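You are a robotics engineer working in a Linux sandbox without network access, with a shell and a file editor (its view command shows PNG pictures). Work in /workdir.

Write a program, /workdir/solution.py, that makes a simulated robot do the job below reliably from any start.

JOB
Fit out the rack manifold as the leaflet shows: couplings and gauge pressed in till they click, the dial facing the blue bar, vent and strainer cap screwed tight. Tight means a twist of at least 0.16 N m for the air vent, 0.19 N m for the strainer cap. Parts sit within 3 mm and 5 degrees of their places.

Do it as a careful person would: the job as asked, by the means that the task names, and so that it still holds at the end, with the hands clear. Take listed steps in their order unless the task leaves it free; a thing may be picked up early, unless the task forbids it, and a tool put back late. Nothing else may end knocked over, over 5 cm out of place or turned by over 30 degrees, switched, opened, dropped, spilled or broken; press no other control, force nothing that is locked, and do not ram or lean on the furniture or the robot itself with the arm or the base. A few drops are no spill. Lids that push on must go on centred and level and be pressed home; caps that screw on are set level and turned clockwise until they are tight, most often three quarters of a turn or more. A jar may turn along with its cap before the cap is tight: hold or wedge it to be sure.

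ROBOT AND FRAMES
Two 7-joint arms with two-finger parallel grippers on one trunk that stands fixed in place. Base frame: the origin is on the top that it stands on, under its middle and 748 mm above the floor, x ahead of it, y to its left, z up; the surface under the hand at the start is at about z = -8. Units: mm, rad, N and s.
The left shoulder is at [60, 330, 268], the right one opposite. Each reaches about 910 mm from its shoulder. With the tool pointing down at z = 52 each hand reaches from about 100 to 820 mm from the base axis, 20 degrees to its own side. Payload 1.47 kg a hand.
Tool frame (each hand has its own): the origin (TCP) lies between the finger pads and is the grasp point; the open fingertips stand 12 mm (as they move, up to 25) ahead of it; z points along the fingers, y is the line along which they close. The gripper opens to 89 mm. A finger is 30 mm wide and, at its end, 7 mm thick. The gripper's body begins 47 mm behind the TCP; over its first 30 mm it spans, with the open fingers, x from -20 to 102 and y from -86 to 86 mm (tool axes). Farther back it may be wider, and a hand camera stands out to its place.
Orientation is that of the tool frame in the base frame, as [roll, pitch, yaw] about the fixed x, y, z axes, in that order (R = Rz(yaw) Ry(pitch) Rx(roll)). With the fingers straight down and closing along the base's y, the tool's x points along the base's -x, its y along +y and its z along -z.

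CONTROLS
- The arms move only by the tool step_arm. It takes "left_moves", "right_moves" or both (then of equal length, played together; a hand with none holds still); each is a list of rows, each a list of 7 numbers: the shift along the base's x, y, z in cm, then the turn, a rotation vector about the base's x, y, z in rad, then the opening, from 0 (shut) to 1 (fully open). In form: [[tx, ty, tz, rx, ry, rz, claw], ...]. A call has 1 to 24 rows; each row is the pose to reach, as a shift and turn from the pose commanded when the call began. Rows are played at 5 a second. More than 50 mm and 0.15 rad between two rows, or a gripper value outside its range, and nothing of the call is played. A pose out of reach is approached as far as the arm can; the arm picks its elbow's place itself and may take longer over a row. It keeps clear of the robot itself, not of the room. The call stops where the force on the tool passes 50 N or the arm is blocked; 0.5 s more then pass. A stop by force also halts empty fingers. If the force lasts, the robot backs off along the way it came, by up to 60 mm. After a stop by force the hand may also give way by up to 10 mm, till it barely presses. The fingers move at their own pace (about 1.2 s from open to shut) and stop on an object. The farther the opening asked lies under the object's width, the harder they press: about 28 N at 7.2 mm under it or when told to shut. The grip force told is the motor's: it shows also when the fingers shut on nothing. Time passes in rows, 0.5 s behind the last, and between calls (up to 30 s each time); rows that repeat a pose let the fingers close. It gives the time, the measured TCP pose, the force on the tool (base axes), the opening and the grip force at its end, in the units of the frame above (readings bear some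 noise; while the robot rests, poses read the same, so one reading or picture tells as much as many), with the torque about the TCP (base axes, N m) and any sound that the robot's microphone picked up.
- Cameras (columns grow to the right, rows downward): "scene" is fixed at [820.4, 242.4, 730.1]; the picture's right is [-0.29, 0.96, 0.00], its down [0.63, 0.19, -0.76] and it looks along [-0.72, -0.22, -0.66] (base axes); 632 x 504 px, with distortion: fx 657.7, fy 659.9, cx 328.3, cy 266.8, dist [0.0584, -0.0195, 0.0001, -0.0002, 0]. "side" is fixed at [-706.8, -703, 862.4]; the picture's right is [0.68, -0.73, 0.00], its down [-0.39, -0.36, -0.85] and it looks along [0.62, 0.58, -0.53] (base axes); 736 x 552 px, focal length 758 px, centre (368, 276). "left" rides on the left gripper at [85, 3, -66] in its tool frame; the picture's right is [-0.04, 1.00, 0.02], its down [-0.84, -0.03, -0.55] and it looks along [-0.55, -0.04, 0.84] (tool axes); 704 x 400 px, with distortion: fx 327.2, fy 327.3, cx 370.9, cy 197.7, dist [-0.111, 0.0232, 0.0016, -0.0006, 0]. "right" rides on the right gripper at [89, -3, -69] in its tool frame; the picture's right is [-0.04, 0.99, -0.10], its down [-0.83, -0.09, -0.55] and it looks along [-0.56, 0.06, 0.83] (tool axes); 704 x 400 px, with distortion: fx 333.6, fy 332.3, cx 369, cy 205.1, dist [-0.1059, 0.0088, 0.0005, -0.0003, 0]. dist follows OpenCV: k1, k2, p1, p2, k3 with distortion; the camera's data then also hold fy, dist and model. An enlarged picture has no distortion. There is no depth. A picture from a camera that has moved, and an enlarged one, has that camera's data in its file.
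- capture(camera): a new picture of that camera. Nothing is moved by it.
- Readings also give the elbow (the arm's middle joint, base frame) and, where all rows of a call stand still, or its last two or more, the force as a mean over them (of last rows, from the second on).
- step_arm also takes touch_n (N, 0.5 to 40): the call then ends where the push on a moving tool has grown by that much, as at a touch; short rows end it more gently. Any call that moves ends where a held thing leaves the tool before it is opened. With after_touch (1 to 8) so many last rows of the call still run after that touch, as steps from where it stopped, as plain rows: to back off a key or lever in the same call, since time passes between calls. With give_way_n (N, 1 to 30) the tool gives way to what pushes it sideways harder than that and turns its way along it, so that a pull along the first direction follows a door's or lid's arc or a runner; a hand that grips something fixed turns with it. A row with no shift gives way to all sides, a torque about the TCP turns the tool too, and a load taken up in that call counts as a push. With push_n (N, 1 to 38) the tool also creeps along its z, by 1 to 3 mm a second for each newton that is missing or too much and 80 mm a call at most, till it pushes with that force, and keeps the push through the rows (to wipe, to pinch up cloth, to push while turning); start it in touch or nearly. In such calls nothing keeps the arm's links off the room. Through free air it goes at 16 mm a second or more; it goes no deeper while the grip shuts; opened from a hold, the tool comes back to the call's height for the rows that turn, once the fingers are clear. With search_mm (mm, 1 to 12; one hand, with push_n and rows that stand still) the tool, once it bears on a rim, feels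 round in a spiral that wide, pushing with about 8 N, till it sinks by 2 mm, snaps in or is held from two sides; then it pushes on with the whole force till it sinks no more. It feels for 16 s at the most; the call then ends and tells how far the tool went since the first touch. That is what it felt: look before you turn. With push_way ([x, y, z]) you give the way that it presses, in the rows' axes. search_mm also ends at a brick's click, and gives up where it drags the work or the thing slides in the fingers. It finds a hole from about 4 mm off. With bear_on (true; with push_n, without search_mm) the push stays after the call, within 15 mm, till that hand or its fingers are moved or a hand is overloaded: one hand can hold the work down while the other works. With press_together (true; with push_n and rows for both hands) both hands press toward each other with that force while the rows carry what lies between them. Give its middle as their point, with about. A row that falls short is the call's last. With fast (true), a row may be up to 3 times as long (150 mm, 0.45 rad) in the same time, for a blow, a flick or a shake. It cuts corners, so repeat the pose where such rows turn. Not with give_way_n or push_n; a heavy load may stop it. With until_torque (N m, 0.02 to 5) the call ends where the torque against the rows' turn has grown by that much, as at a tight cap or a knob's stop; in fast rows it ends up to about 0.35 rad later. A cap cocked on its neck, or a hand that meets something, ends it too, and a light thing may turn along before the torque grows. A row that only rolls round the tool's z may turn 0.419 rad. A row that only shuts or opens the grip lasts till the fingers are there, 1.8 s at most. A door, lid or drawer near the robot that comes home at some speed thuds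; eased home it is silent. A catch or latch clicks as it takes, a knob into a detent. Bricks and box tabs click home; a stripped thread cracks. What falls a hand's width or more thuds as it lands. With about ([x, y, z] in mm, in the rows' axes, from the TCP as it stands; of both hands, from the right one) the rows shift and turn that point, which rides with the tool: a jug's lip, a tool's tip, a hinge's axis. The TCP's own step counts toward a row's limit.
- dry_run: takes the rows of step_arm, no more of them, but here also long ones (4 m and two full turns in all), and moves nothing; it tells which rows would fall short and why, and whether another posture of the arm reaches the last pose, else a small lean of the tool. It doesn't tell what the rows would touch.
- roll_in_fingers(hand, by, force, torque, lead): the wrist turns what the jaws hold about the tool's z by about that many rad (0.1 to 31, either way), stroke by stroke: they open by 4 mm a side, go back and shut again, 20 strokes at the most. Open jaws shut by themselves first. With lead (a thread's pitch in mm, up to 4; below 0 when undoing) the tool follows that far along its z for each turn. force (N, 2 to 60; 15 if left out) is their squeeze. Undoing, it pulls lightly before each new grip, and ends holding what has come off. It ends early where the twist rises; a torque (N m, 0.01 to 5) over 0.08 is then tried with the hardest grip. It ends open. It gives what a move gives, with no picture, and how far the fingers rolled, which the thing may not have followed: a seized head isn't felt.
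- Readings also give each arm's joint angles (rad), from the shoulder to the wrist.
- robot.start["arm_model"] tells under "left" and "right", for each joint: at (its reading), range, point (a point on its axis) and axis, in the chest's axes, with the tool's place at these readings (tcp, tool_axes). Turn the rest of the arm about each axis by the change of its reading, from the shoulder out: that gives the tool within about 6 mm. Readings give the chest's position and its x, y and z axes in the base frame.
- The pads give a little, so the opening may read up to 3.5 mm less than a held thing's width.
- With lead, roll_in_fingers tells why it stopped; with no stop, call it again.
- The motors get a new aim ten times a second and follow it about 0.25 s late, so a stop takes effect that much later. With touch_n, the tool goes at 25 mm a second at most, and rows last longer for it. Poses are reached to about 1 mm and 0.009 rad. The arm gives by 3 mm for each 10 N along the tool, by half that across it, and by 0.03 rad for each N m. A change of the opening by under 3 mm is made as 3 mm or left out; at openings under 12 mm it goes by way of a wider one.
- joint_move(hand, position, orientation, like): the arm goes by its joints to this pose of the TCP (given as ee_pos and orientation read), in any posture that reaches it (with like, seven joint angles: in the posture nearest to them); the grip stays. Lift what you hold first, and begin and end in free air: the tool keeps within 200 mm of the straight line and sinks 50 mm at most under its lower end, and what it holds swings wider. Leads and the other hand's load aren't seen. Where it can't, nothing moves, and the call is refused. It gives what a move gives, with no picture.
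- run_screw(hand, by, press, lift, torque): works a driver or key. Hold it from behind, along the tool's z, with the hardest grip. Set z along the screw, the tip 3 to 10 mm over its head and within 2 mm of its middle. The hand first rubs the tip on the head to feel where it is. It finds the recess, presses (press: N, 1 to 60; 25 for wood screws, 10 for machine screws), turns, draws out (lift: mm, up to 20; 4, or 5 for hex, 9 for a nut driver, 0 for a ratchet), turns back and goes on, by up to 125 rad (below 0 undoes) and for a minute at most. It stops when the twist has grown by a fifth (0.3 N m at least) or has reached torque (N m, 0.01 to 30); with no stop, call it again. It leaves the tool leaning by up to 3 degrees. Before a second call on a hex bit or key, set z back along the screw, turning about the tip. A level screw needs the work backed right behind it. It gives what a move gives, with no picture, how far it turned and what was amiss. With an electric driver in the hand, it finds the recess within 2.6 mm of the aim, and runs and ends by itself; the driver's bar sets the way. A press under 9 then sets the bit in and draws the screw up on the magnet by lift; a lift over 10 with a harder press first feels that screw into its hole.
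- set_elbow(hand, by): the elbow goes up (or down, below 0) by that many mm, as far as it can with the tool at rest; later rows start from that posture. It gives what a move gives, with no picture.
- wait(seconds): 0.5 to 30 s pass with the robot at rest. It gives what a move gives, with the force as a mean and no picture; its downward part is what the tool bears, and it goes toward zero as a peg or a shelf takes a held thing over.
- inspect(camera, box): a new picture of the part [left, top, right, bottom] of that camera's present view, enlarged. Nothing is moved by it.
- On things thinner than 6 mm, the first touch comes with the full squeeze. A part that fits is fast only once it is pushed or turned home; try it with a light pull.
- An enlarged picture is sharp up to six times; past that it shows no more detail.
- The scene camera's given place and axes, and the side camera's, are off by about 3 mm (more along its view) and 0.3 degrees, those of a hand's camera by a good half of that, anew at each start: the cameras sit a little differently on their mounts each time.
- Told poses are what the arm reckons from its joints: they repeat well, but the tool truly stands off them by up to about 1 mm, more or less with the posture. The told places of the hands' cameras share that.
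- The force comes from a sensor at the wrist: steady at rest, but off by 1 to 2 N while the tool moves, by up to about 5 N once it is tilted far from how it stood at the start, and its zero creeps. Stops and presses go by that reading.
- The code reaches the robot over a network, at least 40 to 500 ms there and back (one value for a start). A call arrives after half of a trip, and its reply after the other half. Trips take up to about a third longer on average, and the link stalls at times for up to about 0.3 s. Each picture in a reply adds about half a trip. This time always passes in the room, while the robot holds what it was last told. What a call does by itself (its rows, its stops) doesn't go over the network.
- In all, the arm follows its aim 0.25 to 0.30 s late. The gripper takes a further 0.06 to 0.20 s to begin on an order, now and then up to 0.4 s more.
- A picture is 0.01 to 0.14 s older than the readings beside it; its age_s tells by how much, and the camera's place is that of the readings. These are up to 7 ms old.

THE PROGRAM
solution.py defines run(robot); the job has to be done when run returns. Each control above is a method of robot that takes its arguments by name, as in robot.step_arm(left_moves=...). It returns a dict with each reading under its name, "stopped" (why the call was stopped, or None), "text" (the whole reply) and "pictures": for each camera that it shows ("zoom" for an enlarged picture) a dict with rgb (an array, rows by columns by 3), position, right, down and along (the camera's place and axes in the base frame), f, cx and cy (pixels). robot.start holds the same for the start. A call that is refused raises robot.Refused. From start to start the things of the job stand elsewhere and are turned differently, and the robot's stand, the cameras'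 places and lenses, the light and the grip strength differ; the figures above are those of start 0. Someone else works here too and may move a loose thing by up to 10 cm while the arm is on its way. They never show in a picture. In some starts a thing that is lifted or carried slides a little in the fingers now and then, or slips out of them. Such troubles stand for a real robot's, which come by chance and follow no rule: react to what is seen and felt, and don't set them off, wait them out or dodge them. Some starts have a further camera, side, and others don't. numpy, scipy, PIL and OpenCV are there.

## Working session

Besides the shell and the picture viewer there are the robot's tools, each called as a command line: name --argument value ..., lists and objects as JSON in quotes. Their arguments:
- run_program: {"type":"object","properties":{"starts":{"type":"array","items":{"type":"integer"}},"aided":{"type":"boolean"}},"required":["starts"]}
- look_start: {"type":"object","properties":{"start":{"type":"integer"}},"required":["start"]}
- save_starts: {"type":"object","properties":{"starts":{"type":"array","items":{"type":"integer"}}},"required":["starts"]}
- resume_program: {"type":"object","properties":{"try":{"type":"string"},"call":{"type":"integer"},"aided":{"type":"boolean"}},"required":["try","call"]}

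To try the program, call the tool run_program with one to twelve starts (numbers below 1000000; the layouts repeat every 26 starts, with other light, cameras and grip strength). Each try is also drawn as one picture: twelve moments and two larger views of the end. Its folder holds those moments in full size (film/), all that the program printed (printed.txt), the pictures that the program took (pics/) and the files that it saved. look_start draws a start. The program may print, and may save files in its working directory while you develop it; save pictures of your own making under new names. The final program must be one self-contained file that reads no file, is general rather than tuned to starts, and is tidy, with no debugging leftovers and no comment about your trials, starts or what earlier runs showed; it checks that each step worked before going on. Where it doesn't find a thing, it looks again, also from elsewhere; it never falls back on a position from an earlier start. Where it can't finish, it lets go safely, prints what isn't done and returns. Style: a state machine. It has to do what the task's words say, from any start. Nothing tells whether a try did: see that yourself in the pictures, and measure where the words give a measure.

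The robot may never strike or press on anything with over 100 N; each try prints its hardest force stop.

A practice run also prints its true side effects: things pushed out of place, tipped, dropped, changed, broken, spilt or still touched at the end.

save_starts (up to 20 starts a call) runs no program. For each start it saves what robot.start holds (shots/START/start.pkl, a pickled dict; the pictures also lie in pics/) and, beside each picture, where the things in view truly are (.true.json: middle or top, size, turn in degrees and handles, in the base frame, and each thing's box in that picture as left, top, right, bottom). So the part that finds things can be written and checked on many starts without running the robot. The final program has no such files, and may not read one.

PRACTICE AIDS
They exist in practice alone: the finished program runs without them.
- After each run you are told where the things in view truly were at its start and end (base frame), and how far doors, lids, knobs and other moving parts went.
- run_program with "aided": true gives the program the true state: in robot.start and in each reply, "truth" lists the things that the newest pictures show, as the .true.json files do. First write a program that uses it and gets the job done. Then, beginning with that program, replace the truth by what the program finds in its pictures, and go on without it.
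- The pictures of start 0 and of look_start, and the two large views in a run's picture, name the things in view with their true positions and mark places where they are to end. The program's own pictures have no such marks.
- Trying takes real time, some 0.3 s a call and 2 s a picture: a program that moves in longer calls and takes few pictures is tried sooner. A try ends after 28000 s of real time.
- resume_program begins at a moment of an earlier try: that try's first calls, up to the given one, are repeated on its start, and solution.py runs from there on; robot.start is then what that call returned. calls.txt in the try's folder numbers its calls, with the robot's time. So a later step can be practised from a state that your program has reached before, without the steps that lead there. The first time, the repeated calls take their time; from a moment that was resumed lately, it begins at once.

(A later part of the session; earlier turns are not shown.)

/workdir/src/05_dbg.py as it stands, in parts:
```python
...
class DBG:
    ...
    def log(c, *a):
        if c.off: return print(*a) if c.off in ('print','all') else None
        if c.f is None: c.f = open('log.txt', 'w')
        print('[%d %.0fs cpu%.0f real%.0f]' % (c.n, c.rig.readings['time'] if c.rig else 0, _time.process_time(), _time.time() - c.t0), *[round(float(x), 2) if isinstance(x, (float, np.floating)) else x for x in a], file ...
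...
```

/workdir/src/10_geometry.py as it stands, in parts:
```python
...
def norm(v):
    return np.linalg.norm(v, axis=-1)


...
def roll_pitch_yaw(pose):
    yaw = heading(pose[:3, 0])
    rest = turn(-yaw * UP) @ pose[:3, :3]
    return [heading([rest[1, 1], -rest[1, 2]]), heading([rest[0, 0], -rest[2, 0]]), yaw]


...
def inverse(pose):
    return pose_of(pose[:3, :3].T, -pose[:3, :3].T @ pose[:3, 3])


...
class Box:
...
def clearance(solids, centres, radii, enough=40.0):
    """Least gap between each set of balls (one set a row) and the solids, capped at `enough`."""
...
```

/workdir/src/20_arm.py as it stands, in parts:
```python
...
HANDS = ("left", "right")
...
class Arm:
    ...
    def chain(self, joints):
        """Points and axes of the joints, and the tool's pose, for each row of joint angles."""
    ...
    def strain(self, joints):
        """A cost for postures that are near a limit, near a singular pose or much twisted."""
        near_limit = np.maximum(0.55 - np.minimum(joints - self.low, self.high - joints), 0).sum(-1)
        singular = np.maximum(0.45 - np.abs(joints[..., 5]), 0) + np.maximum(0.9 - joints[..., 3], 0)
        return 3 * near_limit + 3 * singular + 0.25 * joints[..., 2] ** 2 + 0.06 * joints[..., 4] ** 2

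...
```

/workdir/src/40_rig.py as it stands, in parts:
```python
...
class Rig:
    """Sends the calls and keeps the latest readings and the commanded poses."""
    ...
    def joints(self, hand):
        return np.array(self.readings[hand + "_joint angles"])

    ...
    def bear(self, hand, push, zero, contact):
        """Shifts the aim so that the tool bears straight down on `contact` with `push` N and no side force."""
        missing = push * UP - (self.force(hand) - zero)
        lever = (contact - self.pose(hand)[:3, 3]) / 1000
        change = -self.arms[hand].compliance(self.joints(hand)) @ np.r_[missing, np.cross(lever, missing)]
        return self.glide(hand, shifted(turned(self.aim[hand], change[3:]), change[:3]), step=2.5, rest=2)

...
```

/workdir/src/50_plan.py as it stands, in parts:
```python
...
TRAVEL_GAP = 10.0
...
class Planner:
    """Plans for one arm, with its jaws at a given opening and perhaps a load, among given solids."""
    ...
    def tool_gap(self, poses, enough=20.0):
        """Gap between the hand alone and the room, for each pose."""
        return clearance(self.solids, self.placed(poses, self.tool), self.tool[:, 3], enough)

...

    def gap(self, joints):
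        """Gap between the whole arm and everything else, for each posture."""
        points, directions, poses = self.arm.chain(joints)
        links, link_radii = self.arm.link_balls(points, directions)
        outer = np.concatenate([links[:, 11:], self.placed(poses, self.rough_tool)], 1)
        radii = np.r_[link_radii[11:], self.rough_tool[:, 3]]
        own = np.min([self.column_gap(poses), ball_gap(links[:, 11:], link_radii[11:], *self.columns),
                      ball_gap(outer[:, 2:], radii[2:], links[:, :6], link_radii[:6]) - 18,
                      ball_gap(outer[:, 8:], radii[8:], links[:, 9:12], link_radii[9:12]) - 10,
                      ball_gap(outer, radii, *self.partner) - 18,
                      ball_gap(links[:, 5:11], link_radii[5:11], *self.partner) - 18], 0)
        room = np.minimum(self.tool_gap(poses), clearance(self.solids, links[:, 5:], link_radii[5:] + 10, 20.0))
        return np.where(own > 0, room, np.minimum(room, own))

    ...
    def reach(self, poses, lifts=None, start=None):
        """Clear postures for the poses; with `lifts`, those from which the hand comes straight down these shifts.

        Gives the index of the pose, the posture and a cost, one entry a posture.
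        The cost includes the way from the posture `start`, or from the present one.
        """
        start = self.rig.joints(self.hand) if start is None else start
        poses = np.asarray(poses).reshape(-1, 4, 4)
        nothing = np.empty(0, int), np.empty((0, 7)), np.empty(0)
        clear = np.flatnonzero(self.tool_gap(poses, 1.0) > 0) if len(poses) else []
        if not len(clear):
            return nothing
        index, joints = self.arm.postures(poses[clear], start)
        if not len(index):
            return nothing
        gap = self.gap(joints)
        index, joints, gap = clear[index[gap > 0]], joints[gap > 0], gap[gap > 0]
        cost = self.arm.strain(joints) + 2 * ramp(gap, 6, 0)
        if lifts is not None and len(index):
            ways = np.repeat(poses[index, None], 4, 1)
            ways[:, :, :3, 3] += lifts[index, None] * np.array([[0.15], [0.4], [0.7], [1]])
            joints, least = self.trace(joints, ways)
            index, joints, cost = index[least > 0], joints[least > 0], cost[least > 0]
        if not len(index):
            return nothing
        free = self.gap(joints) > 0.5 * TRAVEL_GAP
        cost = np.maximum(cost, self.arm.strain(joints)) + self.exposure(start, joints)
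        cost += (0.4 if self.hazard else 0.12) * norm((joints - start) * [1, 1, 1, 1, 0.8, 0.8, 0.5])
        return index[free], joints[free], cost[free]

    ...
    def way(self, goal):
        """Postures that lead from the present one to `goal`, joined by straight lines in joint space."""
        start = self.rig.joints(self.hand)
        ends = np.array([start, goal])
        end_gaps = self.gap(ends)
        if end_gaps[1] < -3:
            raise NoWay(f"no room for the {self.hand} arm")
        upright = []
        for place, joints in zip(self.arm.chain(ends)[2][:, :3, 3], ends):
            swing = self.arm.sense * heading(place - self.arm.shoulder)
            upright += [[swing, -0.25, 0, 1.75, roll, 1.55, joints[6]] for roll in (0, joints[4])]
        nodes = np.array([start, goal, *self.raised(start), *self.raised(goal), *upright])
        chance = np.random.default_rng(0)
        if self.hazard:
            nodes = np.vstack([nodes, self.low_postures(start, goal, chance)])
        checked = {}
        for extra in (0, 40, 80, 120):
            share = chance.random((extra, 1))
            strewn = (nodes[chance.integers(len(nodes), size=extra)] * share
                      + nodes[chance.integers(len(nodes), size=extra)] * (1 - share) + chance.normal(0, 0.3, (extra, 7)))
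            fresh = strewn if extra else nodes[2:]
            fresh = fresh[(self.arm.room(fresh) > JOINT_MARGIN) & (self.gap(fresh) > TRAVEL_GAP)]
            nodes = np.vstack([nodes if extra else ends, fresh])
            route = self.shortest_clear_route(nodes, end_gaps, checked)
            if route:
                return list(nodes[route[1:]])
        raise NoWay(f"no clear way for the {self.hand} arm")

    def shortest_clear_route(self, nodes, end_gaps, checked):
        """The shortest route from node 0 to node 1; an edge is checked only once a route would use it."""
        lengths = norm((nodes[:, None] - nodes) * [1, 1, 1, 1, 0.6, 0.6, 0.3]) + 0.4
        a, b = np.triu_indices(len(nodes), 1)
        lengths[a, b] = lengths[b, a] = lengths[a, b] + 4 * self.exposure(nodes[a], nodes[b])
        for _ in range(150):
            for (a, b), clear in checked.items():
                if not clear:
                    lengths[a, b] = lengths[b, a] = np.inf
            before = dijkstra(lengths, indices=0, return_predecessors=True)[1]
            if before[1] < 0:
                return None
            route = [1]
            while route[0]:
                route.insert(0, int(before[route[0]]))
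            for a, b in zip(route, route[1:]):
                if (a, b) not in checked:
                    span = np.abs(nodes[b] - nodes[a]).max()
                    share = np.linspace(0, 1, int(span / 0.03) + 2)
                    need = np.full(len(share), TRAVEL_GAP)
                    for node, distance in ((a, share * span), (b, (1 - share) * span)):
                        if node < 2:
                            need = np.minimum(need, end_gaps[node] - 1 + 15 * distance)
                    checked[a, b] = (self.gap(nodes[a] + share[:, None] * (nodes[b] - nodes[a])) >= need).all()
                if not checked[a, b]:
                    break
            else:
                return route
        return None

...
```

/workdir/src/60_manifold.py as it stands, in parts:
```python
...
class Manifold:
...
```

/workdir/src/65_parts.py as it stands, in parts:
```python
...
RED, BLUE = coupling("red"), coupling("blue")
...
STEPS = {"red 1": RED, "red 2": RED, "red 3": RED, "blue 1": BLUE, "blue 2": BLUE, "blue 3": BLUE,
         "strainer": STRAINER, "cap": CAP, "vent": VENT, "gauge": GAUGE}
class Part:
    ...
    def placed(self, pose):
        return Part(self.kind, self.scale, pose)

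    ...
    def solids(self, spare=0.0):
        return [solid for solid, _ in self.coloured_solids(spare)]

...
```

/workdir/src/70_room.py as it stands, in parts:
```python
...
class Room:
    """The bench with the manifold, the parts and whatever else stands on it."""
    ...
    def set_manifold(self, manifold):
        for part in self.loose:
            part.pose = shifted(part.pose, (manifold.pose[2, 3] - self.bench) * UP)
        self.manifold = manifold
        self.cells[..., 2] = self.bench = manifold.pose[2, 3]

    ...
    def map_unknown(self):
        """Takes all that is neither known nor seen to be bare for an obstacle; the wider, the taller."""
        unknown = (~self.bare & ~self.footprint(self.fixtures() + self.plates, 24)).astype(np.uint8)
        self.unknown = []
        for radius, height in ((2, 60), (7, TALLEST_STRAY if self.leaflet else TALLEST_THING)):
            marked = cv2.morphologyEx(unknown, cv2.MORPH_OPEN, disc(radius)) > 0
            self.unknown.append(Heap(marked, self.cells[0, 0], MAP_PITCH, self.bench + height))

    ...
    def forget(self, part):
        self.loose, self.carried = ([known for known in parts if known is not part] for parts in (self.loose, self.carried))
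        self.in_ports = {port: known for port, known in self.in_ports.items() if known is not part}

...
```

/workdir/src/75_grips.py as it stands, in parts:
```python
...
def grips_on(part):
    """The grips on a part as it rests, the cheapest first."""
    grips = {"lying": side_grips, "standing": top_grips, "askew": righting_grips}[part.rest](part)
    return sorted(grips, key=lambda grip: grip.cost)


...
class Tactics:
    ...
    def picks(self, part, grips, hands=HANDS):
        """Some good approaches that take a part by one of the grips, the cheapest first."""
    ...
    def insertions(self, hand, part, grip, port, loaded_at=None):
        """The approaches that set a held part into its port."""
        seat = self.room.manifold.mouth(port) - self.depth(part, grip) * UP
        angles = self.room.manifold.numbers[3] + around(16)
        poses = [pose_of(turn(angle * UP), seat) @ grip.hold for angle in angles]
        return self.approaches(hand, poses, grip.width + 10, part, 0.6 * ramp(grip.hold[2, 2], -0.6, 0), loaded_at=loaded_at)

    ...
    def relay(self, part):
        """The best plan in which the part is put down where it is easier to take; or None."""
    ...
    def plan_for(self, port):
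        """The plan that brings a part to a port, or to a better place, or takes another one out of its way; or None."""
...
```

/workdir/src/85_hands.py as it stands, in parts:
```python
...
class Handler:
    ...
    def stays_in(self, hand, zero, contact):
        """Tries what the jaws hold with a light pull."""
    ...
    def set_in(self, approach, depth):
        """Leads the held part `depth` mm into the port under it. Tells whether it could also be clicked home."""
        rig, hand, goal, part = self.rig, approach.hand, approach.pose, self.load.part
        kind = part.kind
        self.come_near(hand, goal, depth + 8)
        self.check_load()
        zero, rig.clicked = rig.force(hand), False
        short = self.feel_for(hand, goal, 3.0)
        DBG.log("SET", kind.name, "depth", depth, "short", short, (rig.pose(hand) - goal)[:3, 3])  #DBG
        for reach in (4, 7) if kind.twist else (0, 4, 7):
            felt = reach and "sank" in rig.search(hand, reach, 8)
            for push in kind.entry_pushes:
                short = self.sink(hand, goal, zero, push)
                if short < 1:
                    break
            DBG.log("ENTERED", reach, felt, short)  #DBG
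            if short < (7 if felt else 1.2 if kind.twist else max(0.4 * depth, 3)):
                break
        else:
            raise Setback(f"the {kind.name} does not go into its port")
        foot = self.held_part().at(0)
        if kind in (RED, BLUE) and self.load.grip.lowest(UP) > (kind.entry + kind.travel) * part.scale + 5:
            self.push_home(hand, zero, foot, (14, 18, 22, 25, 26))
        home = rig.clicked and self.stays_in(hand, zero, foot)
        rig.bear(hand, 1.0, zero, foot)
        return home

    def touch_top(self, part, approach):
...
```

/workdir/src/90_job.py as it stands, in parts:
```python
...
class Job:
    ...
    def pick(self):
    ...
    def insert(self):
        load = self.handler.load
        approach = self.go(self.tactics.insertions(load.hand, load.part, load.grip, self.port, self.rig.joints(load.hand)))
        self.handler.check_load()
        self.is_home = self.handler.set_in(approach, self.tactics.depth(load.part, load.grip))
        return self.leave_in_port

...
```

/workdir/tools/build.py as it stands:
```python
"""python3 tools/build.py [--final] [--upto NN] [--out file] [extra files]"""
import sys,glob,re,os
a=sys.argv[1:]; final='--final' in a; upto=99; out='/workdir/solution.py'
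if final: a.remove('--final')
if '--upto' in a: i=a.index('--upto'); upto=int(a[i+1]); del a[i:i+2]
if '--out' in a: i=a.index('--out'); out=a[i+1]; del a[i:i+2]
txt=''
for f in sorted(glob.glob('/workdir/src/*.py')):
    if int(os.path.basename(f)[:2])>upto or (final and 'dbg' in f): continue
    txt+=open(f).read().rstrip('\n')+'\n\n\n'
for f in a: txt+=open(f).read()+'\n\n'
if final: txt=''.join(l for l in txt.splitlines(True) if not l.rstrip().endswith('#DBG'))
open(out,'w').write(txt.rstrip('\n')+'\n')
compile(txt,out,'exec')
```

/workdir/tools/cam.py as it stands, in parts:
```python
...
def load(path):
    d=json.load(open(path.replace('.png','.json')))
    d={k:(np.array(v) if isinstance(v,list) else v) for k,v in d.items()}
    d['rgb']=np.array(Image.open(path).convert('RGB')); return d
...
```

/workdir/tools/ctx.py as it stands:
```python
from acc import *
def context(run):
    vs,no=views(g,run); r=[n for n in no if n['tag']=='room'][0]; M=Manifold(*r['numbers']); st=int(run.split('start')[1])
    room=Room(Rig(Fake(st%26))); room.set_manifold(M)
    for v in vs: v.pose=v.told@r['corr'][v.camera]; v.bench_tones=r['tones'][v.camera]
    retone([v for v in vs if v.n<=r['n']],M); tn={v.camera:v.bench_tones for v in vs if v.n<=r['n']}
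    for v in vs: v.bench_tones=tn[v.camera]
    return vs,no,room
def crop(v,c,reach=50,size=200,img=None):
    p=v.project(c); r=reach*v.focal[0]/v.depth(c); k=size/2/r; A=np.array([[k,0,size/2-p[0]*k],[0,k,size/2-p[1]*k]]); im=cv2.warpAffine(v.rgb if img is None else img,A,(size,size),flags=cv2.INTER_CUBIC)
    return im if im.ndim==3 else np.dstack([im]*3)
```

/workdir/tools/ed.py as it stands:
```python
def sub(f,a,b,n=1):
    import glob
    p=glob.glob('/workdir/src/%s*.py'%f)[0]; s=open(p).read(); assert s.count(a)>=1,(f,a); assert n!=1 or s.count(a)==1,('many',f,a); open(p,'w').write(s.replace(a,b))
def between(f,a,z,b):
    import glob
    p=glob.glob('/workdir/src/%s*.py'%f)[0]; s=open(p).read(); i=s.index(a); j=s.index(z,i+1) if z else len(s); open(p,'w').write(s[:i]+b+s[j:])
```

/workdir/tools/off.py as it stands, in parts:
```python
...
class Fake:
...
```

```bash
cd /workdir; cat tools/acc.py | head -30; grep -n "class Fake" -A14 tools/*.py | head -30; cat > tools/rep.py <<'E'
"""room and rig as they were at a call of a run"""
import sys; sys.path.insert(0,'/workdir/tools')
from ctx import *
import re,pickle
def state(run,n):
    d=sorted(glob.glob('/workdir/runs/*%s'%run))[-1]; no=pickle.load(open(d+'/dbg.pkl','rb'))['notes']; c=[x for x in no if x['tag']=='check' and x['n']<=n][-1]
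    st=int(d.split('start')[1]); rig=Rig(Fake(st%26)); r=Room(rig); K=list(dict.fromkeys(STEPS.values()))
    r.set_manifold(Manifold(*c['numbers'])); r.bare=np.unpackbits(c['bare'])[:r.bare.size].reshape(r.bare.shape)>0
    for b in c['leaflet']: B=Box.__new__(Box); B.__dict__.update(b); r.leaflet.append(B)
    r.loose=[Part(K[k],r.manifold.scale,p) for k,p in c['loose']]; r.in_ports={k:Part(STEPS[k],r.manifold.scale,p) for k,p in c['ports'].items()}; r.map_unknown()
    for l in open(d+'/log.txt'):
        m=re.match(r'\[(\d+) .*?\]   \. (\S+) (\S) .* w (\S+) \S+ q \[(.*?)\]',l)
        if m and int(m[1])<=n:
            h=HANDS[m[3]=='r']; q=np.array(m[5].split(),float); T=rig.arms[h].chain(q[None])[2][0]
            rig.readings.update({h+'_joint angles':q,h+'_width':float(m[4]),h+'_ee_pos':T[:3,3],h+'_orientation':roll_pitch_yaw(T)}); rig.aim[h]=T; rig.jaws[h]=float(m[4])
    return rig,r
E
cat > /tmp/a.py <<'E'
import sys; sys.path.insert(0,'/workdir/tools')
from rep import *
rig,room=state('start234',505); T=Tactics(rig,room); p=[x for x in room.loose if x.kind.name=='air vent'][0]
pl=T.plan_for('vent'); print(pl.port,pl.cost,pl.pick.cost,pl.pick.posture)
rl=T.relay(p); print('relay',rl.cost,rl.pick.cost,rl.pick.posture)
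for pk in T.picks(p,grips_on(p))[:8]: print(pk.hand,round(pk.cost,1),pk.posture,pk.grip.hold[:3,2])
for n in (518,521,524):
    rig2,_=state('start234',n); room.forget(p); T=Tactics(rig2,room); ins=T.insertions('right',p,pl.pick.grip,'vent',rig2.joints('right'))
    if n==518: goal=ins[0]; print([(round(i.cost,1),i.posture.round(2)) for i in ins[:4]])
    balls=p.placed(inverse(pl.pick.grip.hold)).balls()+[0,0,0,6]
    P=Planner(rig2,'right',room.solids(),load=balls,hazard=room.hazard); stops=[rig2.joints('right')]+P.way(goal.posture)
    legs=[leg for a,b in zip(stops,stops[1:]) for leg in P.legs(a,b)]
    print(n)
    for q in [stops[0]]+legs: print('  ',q.round(2),P.arm.chain(q[None])[2][0,:3,3].round(0))
E
python3 /tmp/a.py; grep 'PLAN' runs/*start234/log.txt | cut -c1-140
```

```text
"""fit accuracy from true poses in all views"""
import sys; sys.path.insert(0,'/workdir/tools')
from rooms import *
KN={v:[k for k in KINDS if k.name==n][0] for n,v in NAME.items()}
def true_parts(t,scale,bench):
    K=KN[t['name']]; c=np.array([*t['centre'][:2],bench]); y=np.radians(t['yaw'])
    if t['tilt']<45: return resting(K,scale,'standing',c,y-np.pi/2,0)
    return resting(K,scale,'lying',c,y+np.pi+(np.pi/2 if K.head else 0),K.length/2)
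def overlay(v,cov,p,txt=''):
    P=Patch(v,cov,p.centre,52,.6); im=cv2.remap(v.rgb,P.pixels.astype(np.float32),None,1); im=(255*(im/255.)**.7).astype(np.uint8); d,dr=P.draw(p)
    im[(P.cover<np.minimum(d,1e5))&(np.indices(d.shape).sum(0)%6==0)]=(255,0,255)
    for m in dr.values(): im[m^ndimage.binary_erosion(m)]=(255,255,0)
    cv2.putText(im,txt,(2,11),0,.38,(255,255,255),1); return im
if __name__=='__main__':
    E={}; bad=[]
    for st in range(130,145):
        vs,no=views(g,'0*_start%d'%st); r=[n for n in no if n['tag']=='room'][0]; M=Manifold(*r['numbers']); T=truths(vs)
        for v in vs: v.pose=v.told@r['corr'][v.camera]; v.bench_tones=r['tones'][v.camera]
        M,corr=adjust(M,vs,{}); room=Room(Rig(Fake(st%26))); room.set_manifold(M); retone(vs,M)
        for v in vs:
            if v.camera not in HANDS or v.eye[2]>340: continue
            cov=room.cover(v)
            for t in T:
                if t['name'] not in KN or (sys.argv[1:] and not any(a in t['name'] for a in sys.argv[1:])): continue
                p=true_parts(t,M.scale,room.bench)
                if not v.shows(p.centre,30): continue
                iv=patch_for(v,cov,p,1.2).judge(p)[0]
                if iv<.9: continue
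                f=confirm_part(v,cov,p.placed(slide_on_bench(p,np.array([2,-2,.1*(p.rest=='lying')]))),room.fixtures()); el=np.degrees(np.arcsin(unit(v.eye-p.centre)[2]))
                if el<45: continue
tools/off.py:7:class Fake:
tools/off.py-8-    class Refused(Exception): pass
tools/off.py-9-    def __init__(s,i): s.start=pickle.load(open(f'/workdir/shots/{i}/start.pkl','rb'))
tools/off.py-10-class Mock(Fake):
tools/off.py-11-    """kinematic stand-in: no contact, pictures are the start's"""
tools/off.py-12-    def __init__(s,i,g):
tools/off.py-13-        super().__init__(i); s.g=g; s.rig=g['Rig'](Fake(i)); s.r={k:v for k,v in s.start.items() if k!='pictures'}; s.r['stopped']=None
tools/off.py-14-        s.cmd=dict(s.rig.aim)
tools/off.py-15-    def put(s,h,q,T):
tools/off.py-16-        s.r[h+'_joint angles']=q.tolist(); s.r[h+'_ee_pos']=T[:3,3].round(1).tolist(); s.r[h+'_orientation']=s.g['Rotation'].from_matrix(T[:3,:3]).as_euler('xyz').tolist(); s.cmd[h]=T
tools/off.py-17-    def step_arm(s,**k):
tools/off.py-18-        g=s.g
tools/off.py-19-        for h in g['HANDS']:
tools/off.py-20-            if h+'_moves' in k:
tools/off.py-21-                T0=s.cmd[h]
vent 8.545501616255631 4.74503263896695 [ 1.73 -0.77 -1.2   2.83  2.36 -1.09  2.23]
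relay 6.920687971907734 1.9702619672204686 [1.09 0.83 0.26 1.31 0.18 0.92 1.76]
left 2.0 [1.09 0.83 0.26 1.31 0.18 0.92 1.76] [-0.94 -0.34  0.  ]
left 2.0 [ 1.01  0.82  0.28  1.39  0.52  0.87 -1.67] [-0.82 -0.57  0.  ]
right 2.2 [ 0.23  0.6  -0.95  2.5  -2.54 -1.23 -0.36] [-0.71  0.    0.71]
left 2.3 [ 1.07  0.82  0.21  1.38  0.58  0.89 -1.69] [-0.82 -0.57  0.  ]
right 2.4 [ 0.17  0.59 -0.9   2.48 -2.56 -1.23 -0.33] [-0.71  0.    0.71]
left 2.4 [1.11 0.83 0.24 1.3  0.19 0.92 1.76] [-0.94 -0.34  0.  ]
left 2.5 [1.07 0.82 0.27 1.32 0.17 0.92 1.76] [-0.94 -0.34  0.  ]
left 2.5 [1.21 0.83 0.13 1.25 0.13 0.99 0.27] [-0.98 -0.22  0.  ]
[(np.float64(3.8), array([ 1.  ,  1.2 , -1.28,  2.36,  0.71,  2.53,  2.46])), (np.float64(3.9), array([ 0.79,  0.93, -1.27,  2.6 ,  0.84,  2.36,  2.7 ]))]
518
   [ 1.66 -0.68 -1.18  2.81  2.42 -1.03  2.13] [ 198. -334.   93.]
   [ 0.27 -0.77 -0.77  3.04  0.59  0.82  2.64] [ 319. -263.  146.]
   [ 0.64  0.21 -1.03  2.7   0.65  1.67  2.55] [ 195. -246.  116.]
   [ 1.    1.2  -1.28  2.36  0.71  2.53  2.46] [ 218. -240.  154.]
521
   [ 1.3  -1.67 -1.26  2.69  2.19 -0.94  1.04] [ 320. -265.  147.]
   [ 0.6  -0.66 -1.72  2.97  0.74  1.01  1.48] [ 313. -295.  134.]
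   [ 1.    1.2  -1.28  2.36  0.71  2.53  2.46] [ 218. -240.  154.]
524
   [ 0.81 -1.83 -1.86  2.58  2.56 -0.79 -0.4 ] [ 312. -295.  137.]
   [ 1.14 -1.41 -1.62  2.37  2.46 -0.98  0.24] [ 313. -380.   89.]
   [ 1.12 -0.39 -1.35  2.79  2.16  0.25  1.18] [ 413. -333.   63.]
   [ 1.21  0.59 -1.68  2.61  0.81  1.91  1.93] [ 245. -276.  136.]
   [ 1.    1.2  -1.28  2.36  0.71  2.53  2.46] [ 218. -240.  154.]
[67 154s cpu75 real448] PLAN blue coupling [105.61 -14.12   2.89] lying right None cost 8.35 z [-0.8  -0.18  0.57] x [-0.56 -0.13 -0.82] ope
[108 248s cpu106 real561] PLAN red coupling [268.7  376.89   2.89] lying right red 1 cost 3.01 z [-0.94  0.   -0.34] x [ 0.34  0.   -0.94] o
[152 346s cpu112 real644] PLAN red coupling [317.87 255.54   2.89] lying right red 2 cost 2.72 z [-0.71  0.   -0.71] x [ 0.71  0.   -0.71] o
[191 408s cpu115 real698] PLAN red coupling [ 37.49 234.05   2.89] lying right red 3 cost 6.06 z [-0.94  0.   -0.34] x [-0.34  0.    0.94] o
[230 477s cpu121 real761] PLAN blue coupling [ 397.07 -341.44    2.89] lying left blue 1 cost 3.2 z [-0.82  0.   -0.57] x [ 0.57  0.   -0.82
[278 560s cpu129 real832] PLAN blue coupling [261.46 161.93   2.89] lying right None cost 5.1 z [-0.94  0.34  0.  ] x [-0.34 -0.94  0.  ] op
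[301 612s cpu133 real874] PLAN blue coupling [301.51 118.74   2.89] lying left blue 2 cost 3.33 z [-0.82  0.   -0.57] x [ 0.57  0.   -0.82] 
[345 687s cpu138 real937] PLAN blue coupling [120.23  69.74   2.89] lying right None cost 6.59 z [-0.92  0.21  0.34] x [-0.33  0.07 -0.94] o
[368 733s cpu143 real977] PLAN blue coupling [ 39.19 138.13   2.89] lying right blue 3 cost 2.73 z [-0.71  0.   -0.71] x [ 0.71  0.   -0.71]
[424 828s cpu146 real1057] PLAN strainer [ 164.29 -203.69   15.83] standing left strainer cost 1.95 z [-0.2   0.   -0.98] x [ 0.98  0.   -0.
[452 883s cpu149 real1096] PLAN strainer cap [  95.07 -213.25    3.86] standing left cap cost 2.81 z [-0.18 -0.44 -0.88] x [ 0.34  0.81 -0.4
[500 998s cpu153 real1191] PLAN air vent [ 198.92 -341.87    5.13] lying right vent cost 8.53 z [-0.98 -0.22  0.  ] x [0. 0. 1.] open 43.49
[536 1090s cpu158 real1266] PLAN air vent [ 503.3  -357.57    5.13] lying right vent cost 3.36 z [-0.94  0.   -0.34] x [ 0.34  0.   -0.94] o
[606 1251s cpu163 real1381] PLAN gauge [  61.66 -134.07    2.43] lying left None cost 5.69 z [-1.  0.  0.] x [-0.   -0.25 -0.97] open 62.03
[622 1284s cpu167 real1406] PLAN gauge [  59.82 -140.05    2.43] lying left gauge cost 2.54 z [-0.82  0.   -0.57] x [-0.57  0.    0.82] open
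```

```bash
cd /workdir; cat > /tmp/e.py <<'E'
import sys; sys.path.insert(0,'/workdir/tools')
from ed import *
sub('85','''        home = rig.clicked and self.stays_in(hand, zero, foot)
        rig.bear(hand, 1.0, zero, foot)
        return home
''','''        rig.bear(hand, 1.0, zero, foot)
        return rig.clicked and kind in (RED, BLUE)
''')
sub('50','''    def gap(self, joints):
        """Gap between the whole arm and everything else, for each posture."""''','''    def gap(self, joints, floor=-np.inf):
        """Gap between the whole arm and everything else, and between the TCP and the height `floor`, for each posture."""''')
sub('50','''        room = np.minimum(self.tool_gap(poses), clearance(self.solids, links[:, 5:], link_radii[5:] + 10, 20.0))
''','''        room = np.min([self.tool_gap(poses), clearance(self.solids, links[:, 5:], link_radii[5:] + 10, 20.0),
                       poses[:, 2, 3] - floor], 0)
''')
sub('50','''        cost += (0.4 if self.hazard else 0.12) * norm((joints - start) * [1, 1, 1, 1, 0.8, 0.8, 0.5])
''','''        wrist_flips = joints[:, 5] * start[5] < 0
        cost += (0.4 if self.hazard else 0.12) * (norm((joints - start) * [1, 1, 1, 1, 0.8, 0.8, 0.5]) + 4 * wrist_flips)
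''')
sub('50','''        upright = []
        for place, joints in zip(self.arm.chain(ends)[2][:, :3, 3], ends):
''','''        upright, places = [], self.arm.chain(ends)[2][:, :3, 3]
        floor = min(*places[:, 2], 150) - 3 * TRAVEL_GAP
        for place, joints in zip(places, ends):
''')
sub('50','(self.gap(fresh) > TRAVEL_GAP)]','(self.gap(fresh, floor) > TRAVEL_GAP)]')
sub('50','self.shortest_clear_route(nodes, end_gaps, checked)','self.shortest_clear_route(nodes, end_gaps, floor, checked)')
sub('50','def shortest_clear_route(self, nodes, end_gaps, checked)','def shortest_clear_route(self, nodes, end_gaps, floor, checked)')
sub('50','''                    checked[a, b] = (self.gap(nodes[a] + share[:, None] * (nodes[b] - nodes[a])) >= need).all()''','''                    checked[a, b] = (self.gap(nodes[a] + share[:, None] * (nodes[b] - nodes[a]), floor) >= need).all()''')
sub('50','''        lengths = norm((nodes[:, None] - nodes) * [1, 1, 1, 1, 0.6, 0.6, 0.3]) + 0.4
''','''        tolls = 0.15 + 0.1 * self.arm.strain(nodes)
        lengths = norm((nodes[:, None] - nodes) * [1, 1, 1, 1, 0.6, 0.6, 0.3]) + tolls[:, None] + tolls
''')
E
python3 /tmp/e.py; python3 tools/build.py; grep -h "heard" runs/*04[234]_start*/log.txt | sed "s/.*'heard': //" | sort | uniq -c; grep -n "is_home" src/*; sed -n 1,75p src/65_parts.py
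```

```text
    175 'snap'}
      3 'thud'}
src/90_job.py:21:        self.is_home = False  # whether that part has clicked home already
src/90_job.py:70:        self.port, self.is_home, self.is_fast = ports[0], False, False
src/90_job.py:154:        self.is_home = self.handler.set_in(approach, self.tactics.depth(load.part, load.grip))
src/90_job.py:168:        if self.is_home:
# ----------------------------------------------------------------------------
# The parts
# ----------------------------------------------------------------------------
# A part's frame lies at the end that goes into the port, with z along the part; a lying part has x upward.
@dataclass(frozen=True)
class Kind:
    """A kind of part. Lengths are in mm at the manifold's scale 1."""
    name: str
    sections: tuple  # from, to, radius and colour of each; the first is the one that it is spotted by
    side_grips: tuple  # for the lying part, the best first: where along it the pads take it, and its width there
    top_grip: tuple  # for the standing part: how far down the fingertips go, and its width there
    entry: float  # how deep it goes into its port without force
    travel: float  # how much deeper it is then pressed or screwed
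    twist: float = 0.0  # N m; what it has to be screwed in with
    rests: tuple = ("lying", "standing")  # how it can rest on the bench, the likeliest first
    entry_pushes: tuple = (6,)  # N; the pushes, one after the other, that take it past a seal on its way in
    head: tuple = ()  # place, radius and thickness of a round head whose faces look along x

    @property
    def length(self):
        return self.head[0] + self.head[1] if self.head else max(high for _, high, _, _ in self.sections)

    @property
    def mark(self):
        """What it is spotted by: the colour, the place along it and roughly the area."""
        low, high, radius, colour = self.sections[0]
        return colour, (low + high) / 2, 2 * radius * max(high - low, 2 * radius)

    @property
    def girth(self):
        """Height of the lying part's axis."""
        return self.head[2] / 2 if self.head else max(radius for _, _, radius, _ in self.sections)


def coupling(colour):
    sections = ((27.5, 53.8, 10.9, colour), (0, 12.2, 6.3, "grey"), (12.2, 17.8, 10.8, "grey"),
                (17.8, 27.5, 9, "grey"), (50, 53.9, 7, None))
    side_grips = tuple((along, 21.8) for along in (41, 34, 48, 25, 15, 8))
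    return Kind(f"{colour} coupling", sections, side_grips, (32, 21.8), 6.4, 5.0, entry_pushes=(6, 10, 13, 16))


RED, BLUE = coupling("red"), coupling("blue")
VENT = Kind("air vent", ((8, 42.2, 12, "brass"), (0, 8, 5.6, "brass"), (31, 42.2, 13.1, "brass"),
                         (42.2, 50, 4.6, "any")), ((33, 26), (27, 26), (20, 26), (40, 26), (12, 24)), (24, 26), 3.3, 4.0, 0.16)
STRAINER = Kind("strainer", ((31.3, 36.2, 11.5, "green"), (0, 4.6, 11.5, "green"), (4.6, 31.3, 10.6, None),
                             (36.2, 47.2, 4.5, "green")),
                ((27, 22.8), (20, 22.8), (34, 22.8), (8, 22.8)), (38.5, 9), 34, 0, 0, ("standing", "lying"))
CAP = Kind("strainer cap", ((-1.5, 23.7, 20.7, "dark"),), ((11, 41.4), (5, 41.4), (0, 41.4)), (8, 41.4), 1.5, 3.2, 0.19, ("standing", "lying"))
GAUGE = Kind("gauge", ((12, 33, 7.4, "brass"), (0, 12, 6.3, "grey"), (12, 18.8, 9.6, "brass")),
             ((54.4, 44.2), (49, 44.2), (60, 44.2), (13, 19.2)), (50, 20.9), 10.0, 1.0, head=(54.4, 22.1, 20.9))
# The leaflet's steps, in their order.
STEPS = {"red 1": RED, "red 2": RED, "red 3": RED, "blue 1": BLUE, "blue 2": BLUE, "blue 3": BLUE,
         "strainer": STRAINER, "cap": CAP, "vent": VENT, "gauge": GAUGE}


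class Part:
    def __init__(self, kind, scale, pose):
        self.kind, self.scale, self.pose = kind, scale, pose
        self.doubt = np.inf  # roughly how far off it may be, by the picture that its pose comes from
        self.is_askew = False  # whether it rests in none of the plain ways: tilted, overturned or on another thing

    def at(self, along):
        return self.pose[:3, 3] + along * self.scale * self.pose[:3, 2]

    @property
    def centre(self):
        return self.at(self.kind.length / 2)

    @property
    def rest(self):
        return "askew" if self.is_askew else "standing" if self.pose[2, 2] > 0.7 else "lying"

    def placed(self, pose):
        return Part(self.kind, self.scale, pose)
```

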